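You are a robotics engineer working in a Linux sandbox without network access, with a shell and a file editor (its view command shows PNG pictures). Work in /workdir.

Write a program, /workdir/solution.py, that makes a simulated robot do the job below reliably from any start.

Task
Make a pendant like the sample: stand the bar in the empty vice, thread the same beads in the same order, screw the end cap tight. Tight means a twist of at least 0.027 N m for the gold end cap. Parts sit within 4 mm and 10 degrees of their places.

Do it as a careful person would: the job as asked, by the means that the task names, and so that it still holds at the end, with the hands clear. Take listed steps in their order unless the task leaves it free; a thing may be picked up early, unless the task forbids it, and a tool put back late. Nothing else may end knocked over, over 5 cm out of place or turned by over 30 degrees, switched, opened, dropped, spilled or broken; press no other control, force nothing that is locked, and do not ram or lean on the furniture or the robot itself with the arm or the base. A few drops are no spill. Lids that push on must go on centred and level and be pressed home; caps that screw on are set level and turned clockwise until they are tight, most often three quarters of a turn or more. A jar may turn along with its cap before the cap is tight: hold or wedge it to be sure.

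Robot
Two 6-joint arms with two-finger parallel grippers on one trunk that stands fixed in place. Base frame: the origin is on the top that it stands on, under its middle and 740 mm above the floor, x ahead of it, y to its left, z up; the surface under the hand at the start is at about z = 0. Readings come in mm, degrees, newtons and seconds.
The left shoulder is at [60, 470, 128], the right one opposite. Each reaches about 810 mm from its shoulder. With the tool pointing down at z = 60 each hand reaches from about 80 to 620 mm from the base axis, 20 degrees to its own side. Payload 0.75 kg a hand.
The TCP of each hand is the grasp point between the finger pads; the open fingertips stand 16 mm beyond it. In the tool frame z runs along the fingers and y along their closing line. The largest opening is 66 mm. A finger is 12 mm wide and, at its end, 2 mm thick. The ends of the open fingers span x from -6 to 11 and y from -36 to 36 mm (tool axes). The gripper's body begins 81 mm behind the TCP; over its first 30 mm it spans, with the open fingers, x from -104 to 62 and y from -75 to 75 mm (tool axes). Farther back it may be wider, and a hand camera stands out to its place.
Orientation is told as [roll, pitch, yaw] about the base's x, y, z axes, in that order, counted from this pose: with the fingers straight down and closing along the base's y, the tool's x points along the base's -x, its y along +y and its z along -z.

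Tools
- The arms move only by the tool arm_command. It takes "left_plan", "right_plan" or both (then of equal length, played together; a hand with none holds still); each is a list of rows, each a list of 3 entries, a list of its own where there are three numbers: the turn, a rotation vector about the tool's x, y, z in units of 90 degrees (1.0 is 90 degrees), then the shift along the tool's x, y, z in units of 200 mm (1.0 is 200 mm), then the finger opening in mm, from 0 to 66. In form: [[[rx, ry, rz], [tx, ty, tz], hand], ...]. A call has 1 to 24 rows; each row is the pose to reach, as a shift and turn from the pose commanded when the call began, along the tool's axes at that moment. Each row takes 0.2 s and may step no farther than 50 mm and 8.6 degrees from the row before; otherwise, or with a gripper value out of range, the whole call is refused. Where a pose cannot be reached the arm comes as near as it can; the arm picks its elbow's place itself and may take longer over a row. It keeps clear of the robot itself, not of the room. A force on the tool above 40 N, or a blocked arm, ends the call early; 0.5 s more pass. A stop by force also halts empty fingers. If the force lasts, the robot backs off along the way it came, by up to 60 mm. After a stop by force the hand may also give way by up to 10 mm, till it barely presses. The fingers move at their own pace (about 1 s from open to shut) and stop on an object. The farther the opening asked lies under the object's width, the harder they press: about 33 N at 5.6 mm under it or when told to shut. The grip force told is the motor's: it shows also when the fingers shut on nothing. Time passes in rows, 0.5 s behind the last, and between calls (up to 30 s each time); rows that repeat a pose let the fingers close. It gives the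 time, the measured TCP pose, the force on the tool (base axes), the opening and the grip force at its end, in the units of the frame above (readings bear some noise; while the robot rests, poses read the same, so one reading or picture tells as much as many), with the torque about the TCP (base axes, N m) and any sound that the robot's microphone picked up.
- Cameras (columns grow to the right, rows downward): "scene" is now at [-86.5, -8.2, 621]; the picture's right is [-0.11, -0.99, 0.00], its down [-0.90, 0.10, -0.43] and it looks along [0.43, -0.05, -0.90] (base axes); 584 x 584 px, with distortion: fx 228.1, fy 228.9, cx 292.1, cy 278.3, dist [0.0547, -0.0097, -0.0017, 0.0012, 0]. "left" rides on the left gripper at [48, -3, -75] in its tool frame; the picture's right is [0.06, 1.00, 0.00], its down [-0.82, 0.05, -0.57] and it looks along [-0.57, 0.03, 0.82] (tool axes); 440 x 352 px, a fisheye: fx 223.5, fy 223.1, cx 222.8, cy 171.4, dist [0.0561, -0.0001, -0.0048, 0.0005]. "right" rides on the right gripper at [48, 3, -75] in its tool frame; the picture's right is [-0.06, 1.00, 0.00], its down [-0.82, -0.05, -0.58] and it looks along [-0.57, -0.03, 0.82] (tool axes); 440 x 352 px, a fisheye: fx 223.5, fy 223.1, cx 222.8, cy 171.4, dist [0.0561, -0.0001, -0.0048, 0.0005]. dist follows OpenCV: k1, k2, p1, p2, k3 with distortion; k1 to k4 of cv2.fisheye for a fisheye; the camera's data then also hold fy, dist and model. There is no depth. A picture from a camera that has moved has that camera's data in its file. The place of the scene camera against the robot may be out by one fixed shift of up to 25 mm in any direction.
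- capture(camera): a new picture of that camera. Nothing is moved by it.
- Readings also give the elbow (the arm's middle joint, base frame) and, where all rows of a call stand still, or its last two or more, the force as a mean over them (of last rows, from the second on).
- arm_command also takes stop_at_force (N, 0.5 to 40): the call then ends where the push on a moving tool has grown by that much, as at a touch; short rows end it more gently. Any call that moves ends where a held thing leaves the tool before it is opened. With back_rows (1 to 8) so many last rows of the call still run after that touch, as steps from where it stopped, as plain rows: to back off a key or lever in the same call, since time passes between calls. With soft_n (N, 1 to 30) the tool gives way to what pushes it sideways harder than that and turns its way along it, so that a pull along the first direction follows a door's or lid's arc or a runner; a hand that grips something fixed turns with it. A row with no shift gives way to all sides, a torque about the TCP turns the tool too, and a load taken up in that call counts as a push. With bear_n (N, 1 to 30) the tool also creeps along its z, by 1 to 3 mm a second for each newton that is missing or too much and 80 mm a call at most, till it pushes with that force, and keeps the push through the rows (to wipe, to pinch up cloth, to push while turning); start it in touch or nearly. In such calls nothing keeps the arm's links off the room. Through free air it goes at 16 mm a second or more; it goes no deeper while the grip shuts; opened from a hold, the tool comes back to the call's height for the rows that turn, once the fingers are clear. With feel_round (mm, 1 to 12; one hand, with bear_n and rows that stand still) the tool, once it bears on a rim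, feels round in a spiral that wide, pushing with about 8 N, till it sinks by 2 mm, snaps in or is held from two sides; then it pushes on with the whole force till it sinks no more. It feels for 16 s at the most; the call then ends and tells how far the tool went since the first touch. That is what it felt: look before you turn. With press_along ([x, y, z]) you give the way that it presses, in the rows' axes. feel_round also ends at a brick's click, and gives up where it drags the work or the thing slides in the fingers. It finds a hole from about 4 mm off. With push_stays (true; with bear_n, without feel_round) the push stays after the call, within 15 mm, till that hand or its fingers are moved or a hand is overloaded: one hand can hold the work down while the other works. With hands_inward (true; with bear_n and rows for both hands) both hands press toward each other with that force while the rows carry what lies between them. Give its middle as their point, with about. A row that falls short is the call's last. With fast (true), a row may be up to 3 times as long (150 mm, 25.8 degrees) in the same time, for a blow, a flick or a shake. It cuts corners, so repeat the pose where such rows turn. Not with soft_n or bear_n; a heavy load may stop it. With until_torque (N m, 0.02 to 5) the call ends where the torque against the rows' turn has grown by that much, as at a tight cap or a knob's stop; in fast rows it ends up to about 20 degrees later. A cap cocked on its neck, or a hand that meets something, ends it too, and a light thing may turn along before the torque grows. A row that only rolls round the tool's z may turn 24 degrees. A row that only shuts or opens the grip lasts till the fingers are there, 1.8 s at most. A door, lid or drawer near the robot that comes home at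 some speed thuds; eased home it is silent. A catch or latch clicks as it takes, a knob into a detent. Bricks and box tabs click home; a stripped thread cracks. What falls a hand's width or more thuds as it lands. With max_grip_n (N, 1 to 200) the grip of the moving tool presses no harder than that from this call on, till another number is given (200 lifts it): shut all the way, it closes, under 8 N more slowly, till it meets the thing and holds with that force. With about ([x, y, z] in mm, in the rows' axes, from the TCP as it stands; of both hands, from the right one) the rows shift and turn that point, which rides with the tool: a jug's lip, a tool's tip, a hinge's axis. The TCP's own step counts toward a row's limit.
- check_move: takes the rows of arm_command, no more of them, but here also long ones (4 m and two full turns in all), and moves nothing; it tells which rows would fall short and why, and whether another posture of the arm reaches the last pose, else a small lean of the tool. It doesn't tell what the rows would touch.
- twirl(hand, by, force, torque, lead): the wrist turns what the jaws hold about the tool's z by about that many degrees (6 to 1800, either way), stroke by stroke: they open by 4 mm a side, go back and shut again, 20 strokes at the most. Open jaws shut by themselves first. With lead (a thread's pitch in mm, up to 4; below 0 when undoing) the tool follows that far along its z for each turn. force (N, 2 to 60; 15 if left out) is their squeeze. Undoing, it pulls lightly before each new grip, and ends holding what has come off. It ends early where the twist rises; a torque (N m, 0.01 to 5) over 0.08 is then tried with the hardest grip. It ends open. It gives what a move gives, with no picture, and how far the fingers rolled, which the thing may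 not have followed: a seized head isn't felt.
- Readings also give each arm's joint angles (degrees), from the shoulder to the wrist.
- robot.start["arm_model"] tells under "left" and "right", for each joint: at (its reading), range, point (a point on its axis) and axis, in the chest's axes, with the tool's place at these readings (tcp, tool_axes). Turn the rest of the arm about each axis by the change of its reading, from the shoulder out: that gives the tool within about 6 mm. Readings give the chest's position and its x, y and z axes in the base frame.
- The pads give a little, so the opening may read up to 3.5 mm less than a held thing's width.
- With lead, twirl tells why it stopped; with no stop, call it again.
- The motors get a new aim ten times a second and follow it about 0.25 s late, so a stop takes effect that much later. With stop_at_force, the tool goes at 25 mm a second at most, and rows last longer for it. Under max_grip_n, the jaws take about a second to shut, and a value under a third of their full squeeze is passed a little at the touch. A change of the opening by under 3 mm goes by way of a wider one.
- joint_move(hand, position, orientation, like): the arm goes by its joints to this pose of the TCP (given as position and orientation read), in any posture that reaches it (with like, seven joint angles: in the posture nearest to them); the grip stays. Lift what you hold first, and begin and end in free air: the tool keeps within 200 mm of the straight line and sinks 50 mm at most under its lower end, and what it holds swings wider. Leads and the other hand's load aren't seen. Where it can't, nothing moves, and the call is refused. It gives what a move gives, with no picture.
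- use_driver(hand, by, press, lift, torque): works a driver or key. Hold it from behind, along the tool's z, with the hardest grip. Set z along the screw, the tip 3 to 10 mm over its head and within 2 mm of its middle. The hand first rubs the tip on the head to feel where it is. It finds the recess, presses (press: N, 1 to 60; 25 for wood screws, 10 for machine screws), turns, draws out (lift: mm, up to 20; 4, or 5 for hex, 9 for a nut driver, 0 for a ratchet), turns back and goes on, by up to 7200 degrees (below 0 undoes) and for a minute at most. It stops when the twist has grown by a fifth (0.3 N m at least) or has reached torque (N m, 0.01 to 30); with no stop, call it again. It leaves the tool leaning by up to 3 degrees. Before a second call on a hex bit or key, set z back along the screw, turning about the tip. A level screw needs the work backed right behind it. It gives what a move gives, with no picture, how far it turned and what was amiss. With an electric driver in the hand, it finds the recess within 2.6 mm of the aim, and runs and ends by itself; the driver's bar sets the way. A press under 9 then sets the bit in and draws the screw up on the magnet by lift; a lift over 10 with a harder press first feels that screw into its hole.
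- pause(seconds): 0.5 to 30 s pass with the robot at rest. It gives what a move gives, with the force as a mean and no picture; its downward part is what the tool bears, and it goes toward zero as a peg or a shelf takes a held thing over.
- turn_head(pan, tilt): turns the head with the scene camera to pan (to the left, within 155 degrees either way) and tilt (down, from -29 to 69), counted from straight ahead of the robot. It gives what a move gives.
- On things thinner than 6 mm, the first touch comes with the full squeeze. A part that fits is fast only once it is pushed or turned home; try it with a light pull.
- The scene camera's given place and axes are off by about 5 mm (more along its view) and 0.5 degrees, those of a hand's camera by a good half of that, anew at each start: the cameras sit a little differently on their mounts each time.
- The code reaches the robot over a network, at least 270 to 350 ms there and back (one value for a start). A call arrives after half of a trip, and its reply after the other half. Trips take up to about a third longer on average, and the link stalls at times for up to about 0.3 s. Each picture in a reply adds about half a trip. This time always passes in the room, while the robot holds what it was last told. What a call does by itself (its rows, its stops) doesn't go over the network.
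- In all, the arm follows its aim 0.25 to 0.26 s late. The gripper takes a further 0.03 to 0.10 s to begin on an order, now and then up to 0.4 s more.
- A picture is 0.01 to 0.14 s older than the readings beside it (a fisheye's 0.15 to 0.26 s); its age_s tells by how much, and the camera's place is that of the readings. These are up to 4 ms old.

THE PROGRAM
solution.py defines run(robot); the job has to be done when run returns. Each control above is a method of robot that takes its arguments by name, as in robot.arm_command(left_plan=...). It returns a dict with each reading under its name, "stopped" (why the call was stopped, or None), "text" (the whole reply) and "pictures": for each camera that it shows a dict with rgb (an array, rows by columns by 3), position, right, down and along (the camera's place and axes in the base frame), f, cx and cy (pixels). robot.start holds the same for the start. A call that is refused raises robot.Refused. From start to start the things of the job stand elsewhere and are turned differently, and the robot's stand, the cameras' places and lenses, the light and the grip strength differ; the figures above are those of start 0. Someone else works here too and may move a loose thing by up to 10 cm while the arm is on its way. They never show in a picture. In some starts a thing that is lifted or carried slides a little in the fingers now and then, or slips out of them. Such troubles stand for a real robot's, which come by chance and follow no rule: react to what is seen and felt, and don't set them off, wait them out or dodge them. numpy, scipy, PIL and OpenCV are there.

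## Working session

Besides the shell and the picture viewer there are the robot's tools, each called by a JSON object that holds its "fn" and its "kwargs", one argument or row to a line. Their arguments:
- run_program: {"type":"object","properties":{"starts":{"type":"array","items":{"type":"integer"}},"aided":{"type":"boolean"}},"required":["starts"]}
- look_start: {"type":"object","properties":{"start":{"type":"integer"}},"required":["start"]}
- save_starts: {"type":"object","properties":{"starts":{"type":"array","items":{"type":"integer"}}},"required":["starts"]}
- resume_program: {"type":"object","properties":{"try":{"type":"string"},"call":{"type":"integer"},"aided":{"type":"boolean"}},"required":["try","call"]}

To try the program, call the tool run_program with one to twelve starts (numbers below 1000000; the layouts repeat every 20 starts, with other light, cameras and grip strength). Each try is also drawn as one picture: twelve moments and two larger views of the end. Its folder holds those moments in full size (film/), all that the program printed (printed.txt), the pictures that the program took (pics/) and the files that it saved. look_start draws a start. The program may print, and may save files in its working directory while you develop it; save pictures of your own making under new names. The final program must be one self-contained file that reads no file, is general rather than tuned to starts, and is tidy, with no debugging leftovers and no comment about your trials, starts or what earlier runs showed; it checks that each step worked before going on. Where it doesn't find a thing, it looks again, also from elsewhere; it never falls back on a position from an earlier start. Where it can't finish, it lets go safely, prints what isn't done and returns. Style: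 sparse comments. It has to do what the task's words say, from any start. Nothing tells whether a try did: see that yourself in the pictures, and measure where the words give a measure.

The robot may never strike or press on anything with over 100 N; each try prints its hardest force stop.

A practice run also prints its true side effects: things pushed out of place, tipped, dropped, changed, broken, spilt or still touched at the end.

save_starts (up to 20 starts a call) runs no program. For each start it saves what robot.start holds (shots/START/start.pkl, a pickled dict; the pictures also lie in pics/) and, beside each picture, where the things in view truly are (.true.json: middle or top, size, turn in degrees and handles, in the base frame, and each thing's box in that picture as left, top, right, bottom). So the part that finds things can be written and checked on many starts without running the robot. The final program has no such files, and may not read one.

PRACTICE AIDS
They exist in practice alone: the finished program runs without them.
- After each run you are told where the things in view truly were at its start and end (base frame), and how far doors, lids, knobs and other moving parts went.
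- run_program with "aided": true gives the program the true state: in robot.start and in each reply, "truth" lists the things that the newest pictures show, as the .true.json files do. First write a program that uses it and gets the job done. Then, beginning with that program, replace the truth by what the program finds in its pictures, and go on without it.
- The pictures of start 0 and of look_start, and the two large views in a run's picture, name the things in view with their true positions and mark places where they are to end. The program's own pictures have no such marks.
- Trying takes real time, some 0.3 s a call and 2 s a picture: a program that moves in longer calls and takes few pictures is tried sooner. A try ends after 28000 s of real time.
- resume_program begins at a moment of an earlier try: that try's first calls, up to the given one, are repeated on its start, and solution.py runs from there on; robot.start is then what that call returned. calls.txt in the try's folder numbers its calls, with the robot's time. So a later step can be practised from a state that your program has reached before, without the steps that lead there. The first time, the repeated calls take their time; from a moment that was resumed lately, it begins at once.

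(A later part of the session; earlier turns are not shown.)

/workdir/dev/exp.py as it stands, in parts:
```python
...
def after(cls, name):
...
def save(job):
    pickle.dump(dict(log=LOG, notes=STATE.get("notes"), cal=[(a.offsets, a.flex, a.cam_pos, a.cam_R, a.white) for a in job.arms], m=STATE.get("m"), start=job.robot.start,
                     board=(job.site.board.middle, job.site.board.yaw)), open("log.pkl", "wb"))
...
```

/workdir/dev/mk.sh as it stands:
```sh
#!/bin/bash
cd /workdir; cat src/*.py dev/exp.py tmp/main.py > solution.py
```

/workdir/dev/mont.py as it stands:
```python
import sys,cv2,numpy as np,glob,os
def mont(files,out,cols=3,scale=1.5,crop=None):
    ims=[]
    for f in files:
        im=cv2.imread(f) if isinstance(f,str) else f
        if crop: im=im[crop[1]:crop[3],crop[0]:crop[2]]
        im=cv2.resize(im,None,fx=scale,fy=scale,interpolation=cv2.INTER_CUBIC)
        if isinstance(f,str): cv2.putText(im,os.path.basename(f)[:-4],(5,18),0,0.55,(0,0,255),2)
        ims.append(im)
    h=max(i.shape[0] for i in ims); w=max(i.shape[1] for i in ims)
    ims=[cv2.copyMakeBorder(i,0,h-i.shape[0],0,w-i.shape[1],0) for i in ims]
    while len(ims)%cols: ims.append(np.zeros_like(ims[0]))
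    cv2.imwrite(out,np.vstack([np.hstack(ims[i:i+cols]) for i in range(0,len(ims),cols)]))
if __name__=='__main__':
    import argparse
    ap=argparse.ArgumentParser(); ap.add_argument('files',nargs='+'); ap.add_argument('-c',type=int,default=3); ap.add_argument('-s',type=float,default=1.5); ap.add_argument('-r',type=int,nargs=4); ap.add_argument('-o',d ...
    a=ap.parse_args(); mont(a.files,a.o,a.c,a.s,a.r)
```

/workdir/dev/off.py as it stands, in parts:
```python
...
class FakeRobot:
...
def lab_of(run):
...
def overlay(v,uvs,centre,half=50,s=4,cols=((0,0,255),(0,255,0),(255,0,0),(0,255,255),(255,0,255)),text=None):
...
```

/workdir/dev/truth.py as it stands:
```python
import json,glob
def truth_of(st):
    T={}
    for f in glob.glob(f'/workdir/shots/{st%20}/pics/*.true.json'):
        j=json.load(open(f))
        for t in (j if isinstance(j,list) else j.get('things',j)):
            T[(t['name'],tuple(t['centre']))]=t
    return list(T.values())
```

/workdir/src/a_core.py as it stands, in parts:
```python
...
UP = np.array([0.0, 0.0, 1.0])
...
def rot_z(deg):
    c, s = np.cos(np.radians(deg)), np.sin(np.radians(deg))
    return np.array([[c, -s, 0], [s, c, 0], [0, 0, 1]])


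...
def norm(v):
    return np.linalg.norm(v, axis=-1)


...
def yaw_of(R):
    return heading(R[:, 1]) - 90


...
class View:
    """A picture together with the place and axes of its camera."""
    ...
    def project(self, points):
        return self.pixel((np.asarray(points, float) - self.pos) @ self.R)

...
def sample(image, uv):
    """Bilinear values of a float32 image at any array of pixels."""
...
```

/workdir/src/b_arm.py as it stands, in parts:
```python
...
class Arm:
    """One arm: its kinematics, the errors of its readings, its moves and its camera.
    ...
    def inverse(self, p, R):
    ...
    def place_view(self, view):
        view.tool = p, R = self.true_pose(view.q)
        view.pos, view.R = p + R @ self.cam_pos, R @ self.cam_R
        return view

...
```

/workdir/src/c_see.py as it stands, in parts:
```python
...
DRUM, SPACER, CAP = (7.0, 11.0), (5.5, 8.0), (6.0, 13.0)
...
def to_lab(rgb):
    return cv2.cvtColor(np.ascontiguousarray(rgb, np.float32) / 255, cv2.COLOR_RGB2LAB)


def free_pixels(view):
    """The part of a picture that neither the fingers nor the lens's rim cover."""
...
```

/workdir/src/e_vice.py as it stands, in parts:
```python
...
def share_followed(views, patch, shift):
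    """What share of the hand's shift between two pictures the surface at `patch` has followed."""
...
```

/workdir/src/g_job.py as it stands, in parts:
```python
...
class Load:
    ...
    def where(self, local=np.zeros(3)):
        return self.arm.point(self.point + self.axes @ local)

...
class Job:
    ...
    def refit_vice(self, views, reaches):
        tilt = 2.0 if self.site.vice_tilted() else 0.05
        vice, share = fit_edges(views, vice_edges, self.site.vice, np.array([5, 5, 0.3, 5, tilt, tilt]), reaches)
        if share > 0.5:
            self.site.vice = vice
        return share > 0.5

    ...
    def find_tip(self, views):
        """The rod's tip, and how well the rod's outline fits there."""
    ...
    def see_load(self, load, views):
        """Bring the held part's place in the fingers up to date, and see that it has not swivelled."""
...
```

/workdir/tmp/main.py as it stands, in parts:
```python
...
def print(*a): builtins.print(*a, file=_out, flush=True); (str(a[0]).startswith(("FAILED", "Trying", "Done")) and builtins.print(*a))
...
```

```bash
cd /workdir; cat > dev/pics.py <<'EOF'
import sys,glob,os
from PIL import Image, ImageDraw
run,a,b=sys.argv[1],int(sys.argv[2]),int(sys.argv[3]); cols=int(sys.argv[4]) if len(sys.argv)>4 else 4
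out=sys.argv[5] if len(sys.argv)>5 else 'm'
fs=[f for f in sorted(glob.glob(f'/workdir/runs/{run}/pics/*.png')) if a<=int(os.path.basename(f).split('_')[0])<=b and 'scene' not in f]
W=Image.new('RGB',(440*cols,352*-(-len(fs)//cols)))
for k,f in enumerate(fs):
    im=Image.open(f).convert('RGB'); ImageDraw.Draw(im).text((5,5),os.path.basename(f),fill='red'); W.paste(im,(440*(k%cols),352*(k//cols)))
W.save(f'/workdir/tmp/{out}.png')
EOF
python dev/pics.py 043_start1017 640 680 4 m; python dev/pics.py 043_start1018 480 600 5 m2
```

```text
(no output)
```

View /workdir/tmp/m.png

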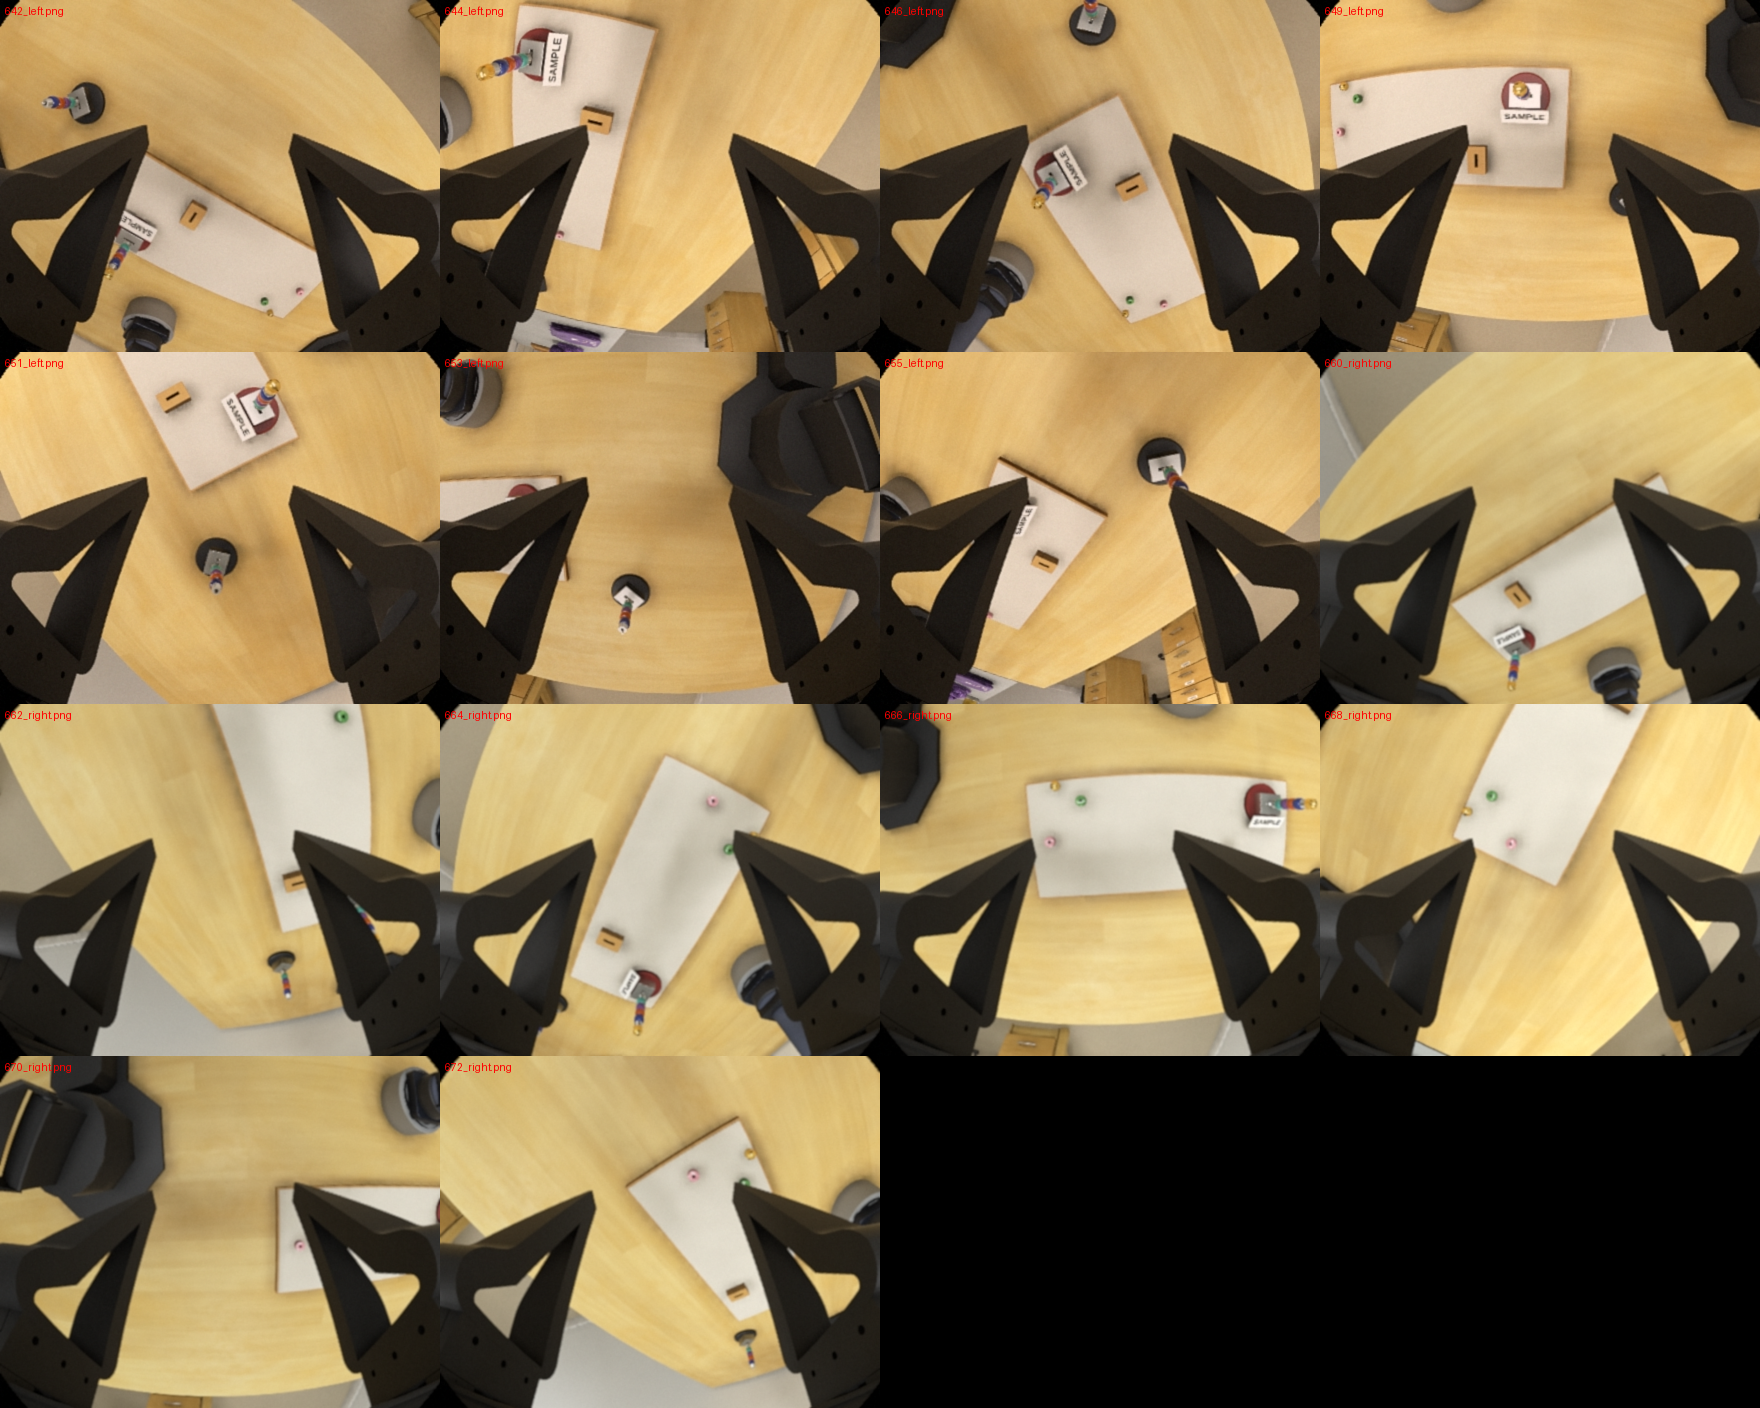

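View /workdir/tmp/m2.png

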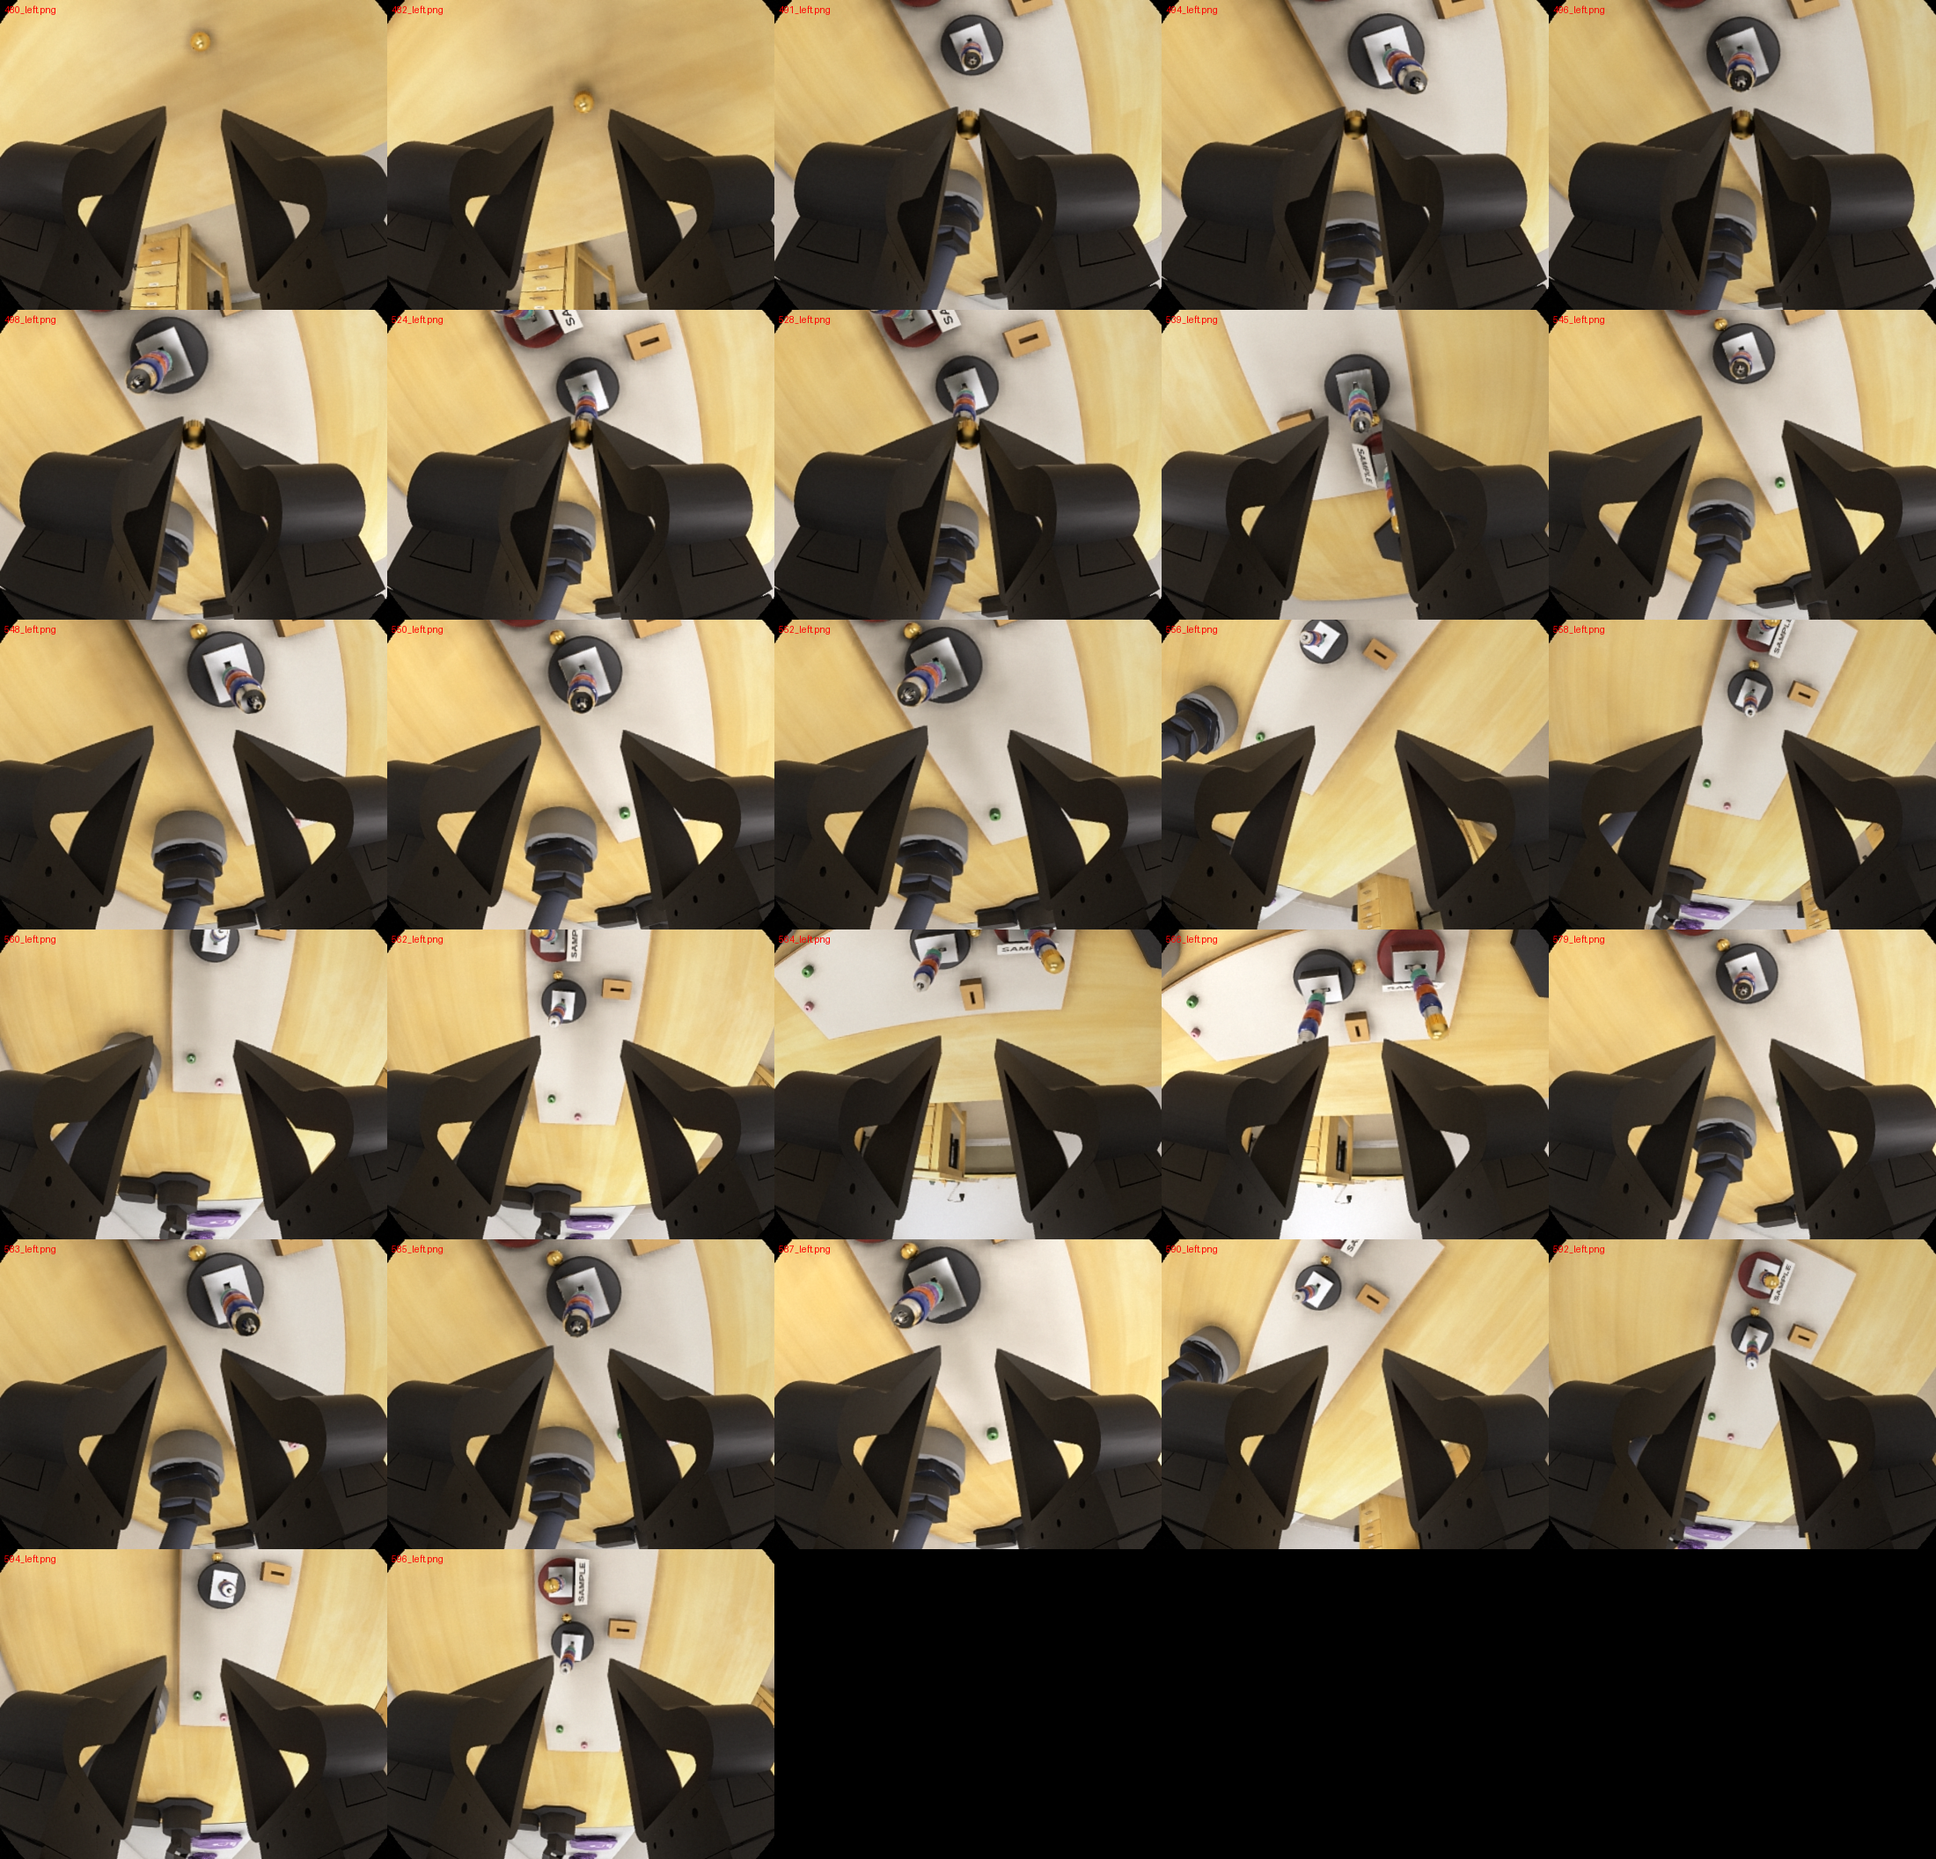

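```bash
cd /workdir; cp solution.py tmp/solution_v1.py; cp tmp/main_hooks.py tmp/main.py; cat >> tmp/main.py <<'EOF'
@after(Job, "off_beads")
def _(j, r, view, cap): print("  off_beads", round(r, 1))
EOF
cp tmp/main.py tmp/main_hooks.py; sh dev/mk.sh; python -c "import solution"
```

```text
(no output)
```

{"fn": "run_program", "kwargs": {
  "starts": [1017,1018],
  "aided": true
}}

```text
start 1017: the program ran to its end; ended at 937 s after 518 calls; force stops 0; side effects: none; picture: runs/044_start1017/film.png
truly, at the start (base frame, mm): bead vice middle [236.0, 197.0, 12.0], turned -129.0 degrees; pendant bar middle [249.0, 44.0, 57.0], turned -179.0 degrees; silver spacer bead middle [349.0, -144.0, 4.0], turned 89.0 degrees; teal drum bead middle [344.0, -85.0, 6.0], turned -114.0 degrees; purple drum bead middle [154.0, 26.0, 18.0], turned 42.0 degrees; orange drum bead middle [393.0, 56.0, 6.0], turned 92.0 degrees; blue drum bead middle [473.0, 56.0, 6.0], turned -127.0 degrees; silver spacer bead middle [224.0, 109.0, 16.0], turned -92.0 degrees; gold end cap middle [143.0, -178.0, 18.0], turned -51.0 degrees; pink drum bead middle [213.0, -190.0, 18.0], turned 91.0 degrees; sample pendant middle [169.0, 104.0, 64.0], turned 91.0 degrees; beading board middle [210.0, -30.0, 13.0], turned 91.0 degrees; green drum bead middle [164.0, -147.0, 18.0], turned 91.0 degrees
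truly, at the end (base frame, mm): bead vice middle [236.0, 198.0, 12.0], turned -130.0 degrees; pendant bar middle [235.0, 198.0, 54.0], turned -130.0 degrees; silver spacer bead middle [236.0, 198.0, 34.0], turned 160.0 degrees; teal drum bead middle [235.0, 198.0, 43.0], turned -83.0 degrees; purple drum bead middle [236.0, 198.0, 54.0], turned 69.0 degrees; orange drum bead middle [236.0, 198.0, 65.0], turned 80.0 degrees; blue drum bead middle [235.0, 198.0, 76.0], turned -141.0 degrees; silver spacer bead middle [235.0, 198.0, 86.0], turned -127.0 degrees; gold end cap middle [143.0, -178.0, 18.0], turned -51.0 degrees; pink drum bead middle [213.0, -190.0, 18.0], turned 91.0 degrees; green drum bead middle [164.0, -147.0, 18.0], turned 91.0 degrees; sample pendant middle [169.0, 104.0, 64.0], turned 91.0 degrees
FAILED ['run', 'run', 'persist', 'close', 'fetch', 'seek_parts'] Trouble('no gold part is to be found')

start 1018: the program ran to its end; ended at 1134 s after 692 calls; force stops 0; side effects: none; picture: runs/044_start1018/film.png
truly, at the start (base frame, mm): bead vice middle [124.0, 182.0, 24.0], turned 85.0 degrees; pendant bar middle [191.0, 200.0, 57.0], turned 179.0 degrees; silver spacer bead middle [166.0, 258.0, 16.0], turned -145.0 degrees; teal drum bead middle [313.0, 172.0, 6.0], turned -124.0 degrees; purple drum bead middle [269.0, 89.0, 6.0], turned 152.0 degrees; orange drum bead middle [343.0, 84.0, 6.0], turned -137.0 degrees; blue drum bead middle [185.0, -151.0, 6.0], turned 140.0 degrees; silver spacer bead middle [159.0, -88.0, 4.0], turned 0.0 degrees; gold end cap middle [361.0, 319.0, 6.0], turned -158.0 degrees; sample pendant middle [114.0, 264.0, 64.0], turned 89.0 degrees; beading board middle [149.0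, 128.0, 13.0], turned 89.0 degrees; folded purple t-shirt middle [204.0, -823.0, 31.0], turned 91.0 degrees
truly, at the end (base frame, mm): bead vice middle [124.0, 180.0, 24.0], turned 72.0 degrees; pendant bar middle [124.0, 180.0, 66.0], turned -110.0 degrees; silver spacer bead middle [125.0, 180.0, 98.0], turned 149.0 degrees; teal drum bead middle [124.0, 180.0, 55.0], turned -137.0 degrees; purple drum bead middle [125.0, 180.0, 66.0], turned 142.0 degrees; orange drum bead middle [125.0, 180.0, 77.0], turned -137.0 degrees; blue drum bead middle [125.0, 180.0, 88.0], turned 159.0 degrees; silver spacer bead middle [124.0, 180.0, 46.0], turned 28.0 degrees; gold end cap middle [124.0, 180.0, 109.0], turned 172.0 degrees; sample pendant middle [114.0, 264.0, 64.0], turned 89.0 degrees; beading board middle [149.0, 128.0, 13.0], turned 89.0 degrees
Done: the cap took a twist of 0.067 N m.
```

```bash
cd /workdir; tail -22 runs/044_start1018/out.txt | cut -c1-330; cat runs/043_start1018/pics/524_left.json; echo; sed -n 455,500p runs/043_start1018/calls.txt | tr '\n' ';'; python - <<'EOF'
from PIL import Image, ImageDraw
import pickle
d='/workdir/runs/043_start1018/pics/'
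W=Image.new('RGB',(480*4,560*2))
ims=[(n,Image.open(d+n+'_left.png').convert('RGB')) for n in ('496','524','528','539')]
L=pickle.load(open('/workdir/runs/044_start1018/log.pkl','rb'))['log']
ks=[k for k,e in enumerate(L) if 'caught' in e[0]]
ims+=[(str(k),Image.fromarray(L[k][2])) for k in (ks[-2]-2,ks[-2],ks[-1],ks[-1]+1)]
for k,(n,im) in enumerate(ims):
    im=im.crop((160,40,280,180)).resize((480,560),Image.BICUBIC); ImageDraw.Draw(im).text((5,5),n,fill='red'); W.paste(im,(480*(k%4),560*(k//4)))
W.save('/workdir/tmp/m.png')
EOF
```

```text
  peck 109 [ 1.3 -0.9] IN  4.7 rod [ 0.7 -0.5 73.5] 0.6 load [ 0.4 -0.2 10.2] | 76.5>75.6 73.0>72.5 69.7>69.1 66.3>68.2 79.2>78.7 74.7>75.3
  grip close/screw/grip_cap 10.7 25.4
  stroke 513 -150 [122 182 111] y-174 t0 [122 181  24] y85 t0
   turn False 0:84.3/-0.06 289:85.1/0.09 [123 179 111] y-105 t1 [122 181  24] y85 t0
  grip close/screw/grip_cap 10.7 24.3
  stroke 531 -150 [123 181 111] y-105 t1 [122 181  24] y85 t0
   turn False 289:85.1/-0.15 578:84.5/0.11 [124 180 111] y-34 t1 [122 181  24] y85 t0
  grip close/screw/grip_cap 10.7 25.4
  stroke 545 -150 [124 181 110] y-33 t2 [122 181  24] y85 t0
   turn False 578:84.6/-0.12 867:84.8/0.14 [123 180 110] y39 t1 [122 181  24] y85 t0
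  grip close/screw/grip_cap 10.7 25.0
  stroke 563 -150 [123 180 110] y40 t1 [122 181  24] y85 t0
   turn False 867:84.0/-0.12 1157:84.8/0.08 [122 183 110] y109 t1 [122 181  24] y85 t0
  grip close/screw/grip_cap 10.7 25.2
  stroke 581 -150 [122 181 110] y110 t0 [122 181  24] y85 t0
   turn False 1157:84.6/-0.02 1339:84.8/0.12 1348:84.5/0.05 1355:84.8/0.04 1364:84.2/0.10 1372:83.9/0.12 1380:84.1/0.08 1388:83.0/0.10 1396:84.0/0.09 1403:84.4/0.12 1412:84.5/0.07 1420:84.4/0.06 1427:83.8/0.12 1436:84.2/0.14 1444:84.2/0.14 [122 180 109] y-176 t0 [122 181  24] y84 t0
  grip close/screw/grip_cap 10.7 24.8
  stroke 622 -150 [122 180 109] y-174 t0 [122 181  24] y84 t0
   turn True 1444:84.4/-0.09 1451:80.7/0.14 1459:73.7/0.13 [122 180 109] y172 t0 [122 180  24] y74 t0
  tighten 678 0.067 turned 1459 [0.2  0.17 0.16 0.2  0.18 0.2  0.19 0.2  0.18 0.19 0.19 0.21 0.16 0.22 0.18 0.19 0.19 0.18 0.21 0.16] 0.122 71.3 [122 179 109] y169 t0 [122 180  24] y72 t0
  threaded True 1.89 [ 0.  -0.8  2. ] [122 180 109] y172 t0
Done: the cap took a twist of 0.067 N m.
{"position": [146.0, 222.9, 203.6], "right": [0.8767, -0.4804, -0.0239], "down": [-0.3872, -0.7344, 0.5575], "along": [-0.2853, -0.4795, -0.8299], "f": 223.5, "cx": 222.8, "cy": 171.4, "fy": 223.1, "dist": [0.0561, -0.0001, -0.0048, 0.0005], "model": "fisheye", "age_s": 0.26}
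455 840.7 s arm_command;456 841.8 s arm_command;457 842.9 s arm_command;458 845.0 s arm_command;459 846.1 s arm_command;460 847.1 s arm_command;461 848.2 s arm_command;462 849.3 s arm_command;463 850.4 s arm_command;464 851.4 s arm_command;465 853.4 s arm_command;466 855.3 s arm_command;467 857.2 s arm_command;468 858.8 s arm_command;469 861.3 s arm_command;470 862.4 s arm_command;471 863.5 s arm_command;472 864.6 s arm_command;473 865.7 s arm_command;474 866.7 s arm_command;475 867.8 s arm_command;476 868.2 s capture;477 869.4 s arm_command;478 870.5 s arm_command;479 871.6 s arm_command;480 871.9 s capture;481 873.2 s arm_command;482 874.3 s arm_command;483 875.3 s arm_command;484 876.5 s arm_command;485 878.6 s arm_command;486 880.0 s arm_command;487 883.0 s arm_command;488 884.1 s joint_move;489 885.4 s arm_command;490 886.9 s arm_command;491 887.2 s capture;492 888.7 s arm_command;493 890.6 s arm_command;494 891.7 s joint_move;495 897.4 s arm_command;496 899.9 s arm_command;497 900.3 s capture;498 901.6 s arm_command;499 904.1 s arm_command;500 904.5 s capture;
```

View /workdir/tmp/m.png

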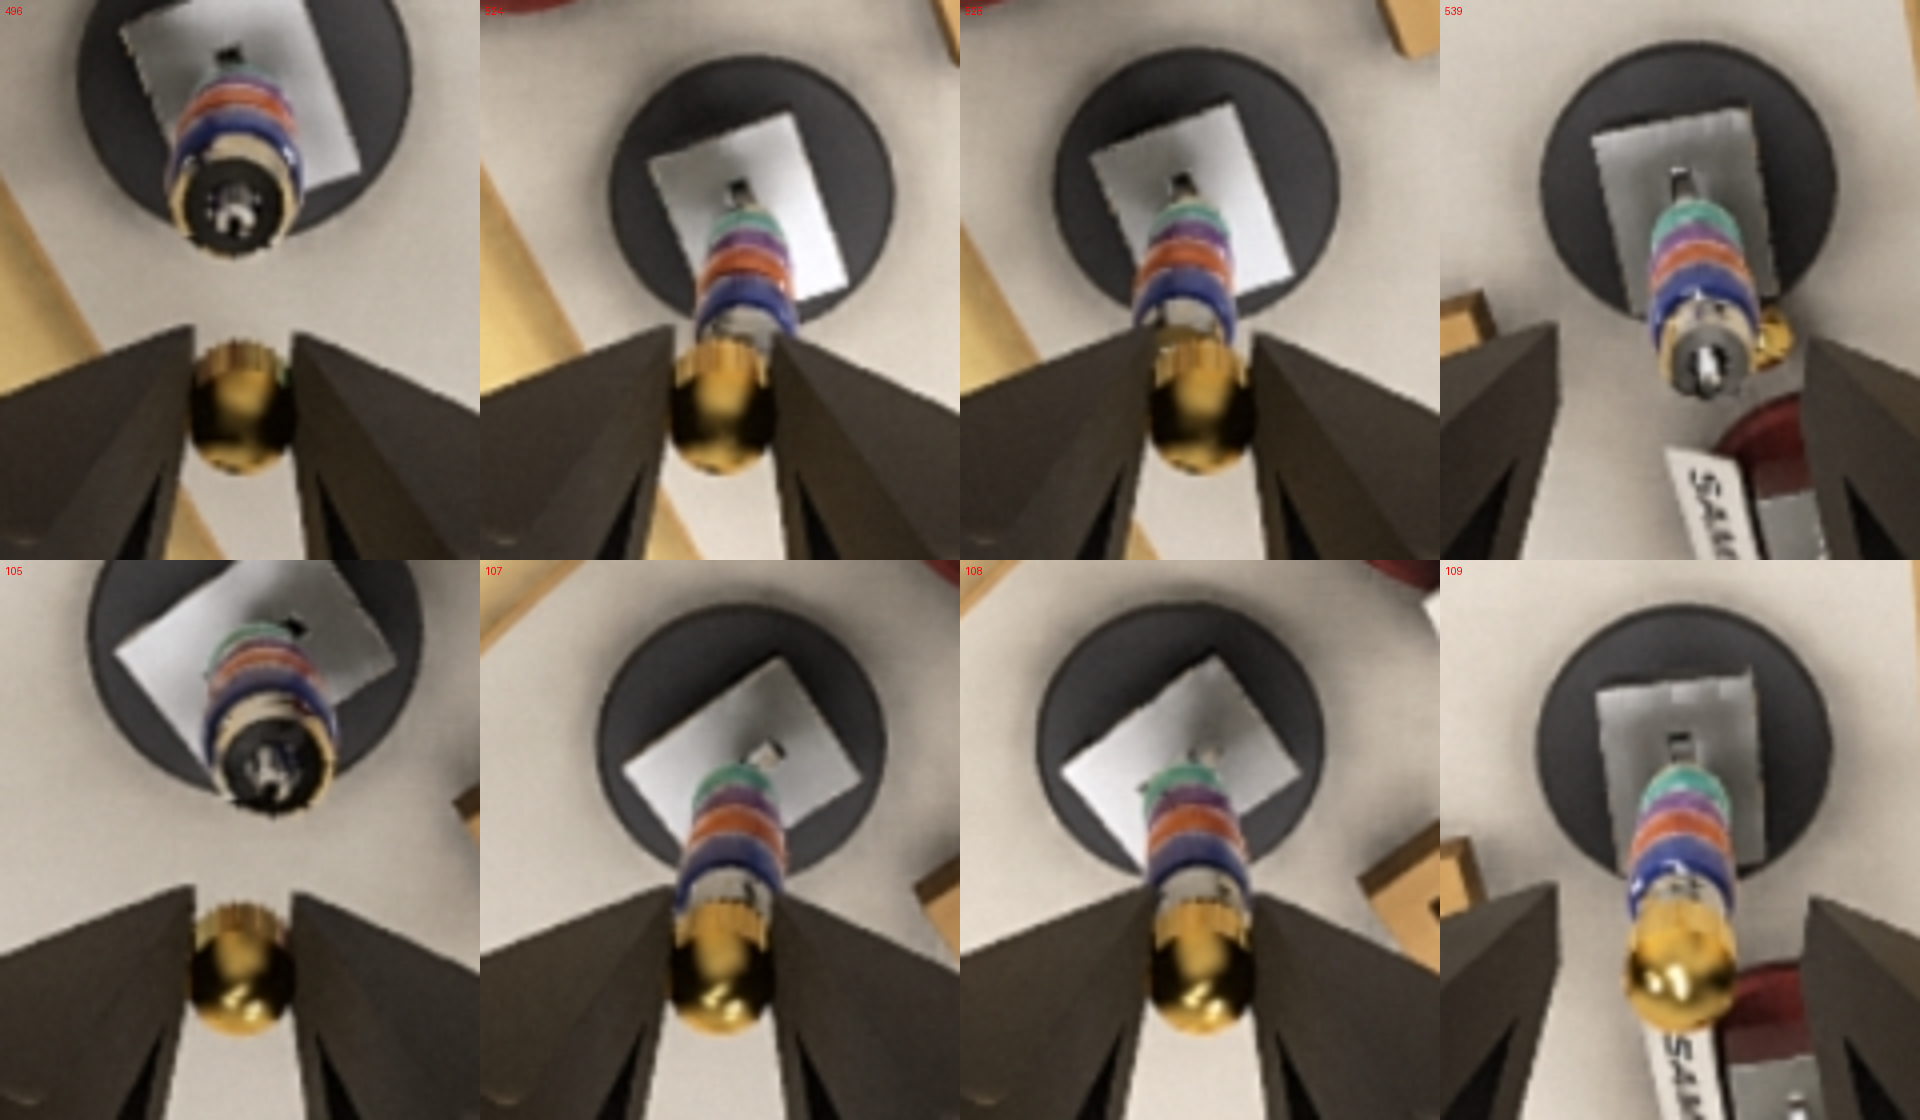

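```bash
cd /workdir; cat >> dev/off.py <<'EOF'
import json
def plain_views(run,cal_run,nums,width=10.7):
    arms,_,conv=lab_of(cal_run); D=pickle.load(open(f'/workdir/runs/{cal_run}/log.pkl','rb')); out=[]
    for n in nums:
        f=glob.glob(f'/workdir/runs/{run}/pics/{n:03d}_*.png')[0]; side=f[:-4].split('_')[-1]
        pic=json.load(open(f[:-4]+'.json')); pic['rgb']=cv2.imread(f)[...,::-1].copy(); v=View(pic)
        fresh=Arm(FakeRobot(D['start']),side); R=v.R@fresh.told_cam_R.T; p=v.pos-R@fresh.cam_pos
        v.arm,v.q,v.width=arms[side],fresh.inverse(p,R),width; out.append(arms[side].place_view(v))
    return arms,out,conv
EOF
cat > tmp/c18.py <<'EOF'
import sys; sys.path.insert(0,'/workdir/dev')
from off import *
arms,vs,conv=plain_views('043_start1018','044_start1018',[494,496,498,524,528])
D=pickle.load(open('/workdir/runs/044_start1018/log.pkl','rb'))
n=[n for n in D['notes'] if n['what']=='load'][-1]; r=[n for n in D['notes'] if n['what']=='rod'][-1]
j=Job(FakeRobot(D['start'])); j.site.vice=r['vice']; j.stack=r['stack']
class L: pass
load=L(); load.kind='gold'; load.point=n['point'].copy(); load.axes=n['axes']
j.see_load(load,vs[:3]); print(load.point); j.refit_vice(vs[:3],(3,1.5,1.2)); print(j.site.vice, j.find_tip(vs[:3]))
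views=vs[3:]; places=[v.tool[0]+v.tool[1]@load.point for v in views]; print(places, places[1]-places[0])
middle=np.mean(places,0); ahead,aside=rot_z(yaw_of(views[0].tool[1])).T[:2]
turns=np.radians(np.arange(-80,81,10))[:,None]
girth=DRUM[0]*(np.cos(turns)*ahead+np.sin(turns)*aside)
patch=np.concatenate([middle+girth-UP*below for below in np.arange(20,45.)])
print(share_followed(views,patch,places[1]-places[0]), list(map(j.off_beads,views,places)))
shares=np.linspace(-.3,1.5,19); colours=[]; shift=places[1]-places[0]
for view,sign in zip(views,(-.5,.5)):
    uv=view.project(patch+sign*shares[:,None,None]*shift); seen=sample(free_pixels(view),uv)>.9
    colours.append(np.where(seen[...,None],sample(to_lab(view.rgb),uv),np.nan))
print(np.nanmean(norm(colours[0]-colours[1]),axis=1))
mont([overlay(v,[v.project(patch)],v.project(middle)-[0,25],50,8) for v in views],'/workdir/tmp/m.png',2,1)
EOF
python tmp/c18.py; grep -h "followed" runs/0[34]*/out.txt | awk '{printf "%.1f ", $2}'
```

```text
[ 0.62  0.   10.21]
[122.23 182.93  35.87  84.69   0.02   0.01] (array([121.76, 182.74, 108.37]), 0.9249254172242182)
[array([119.65, 184.24, 116.46]), array([123.94, 181.22, 116.26])] [ 4.29 -3.02 -0.2 ]
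1.1 [np.float64(1.3390503680394263), np.float64(2.4987742552980237)]
[17.34 15.98 14.21 14.94 16.77 18.81 19.29 19.38 18.51 17.79 16.55 15.63 14.35 13.8  13.62 14.71 16.07 17.4  18.61]
1.0 1.1 1.0 1.1 0.8 -0.1 1.1 1.0 -0.1 0.9 1.1 0.0 0.9 1.0 1.0 0.9 0.9 1.1 1.1 1.0 -0.1 0.0 1.0 1.1 1.1 -0.1 -0.1 1.0 -0.1 0.9 0.9 1.0 
```

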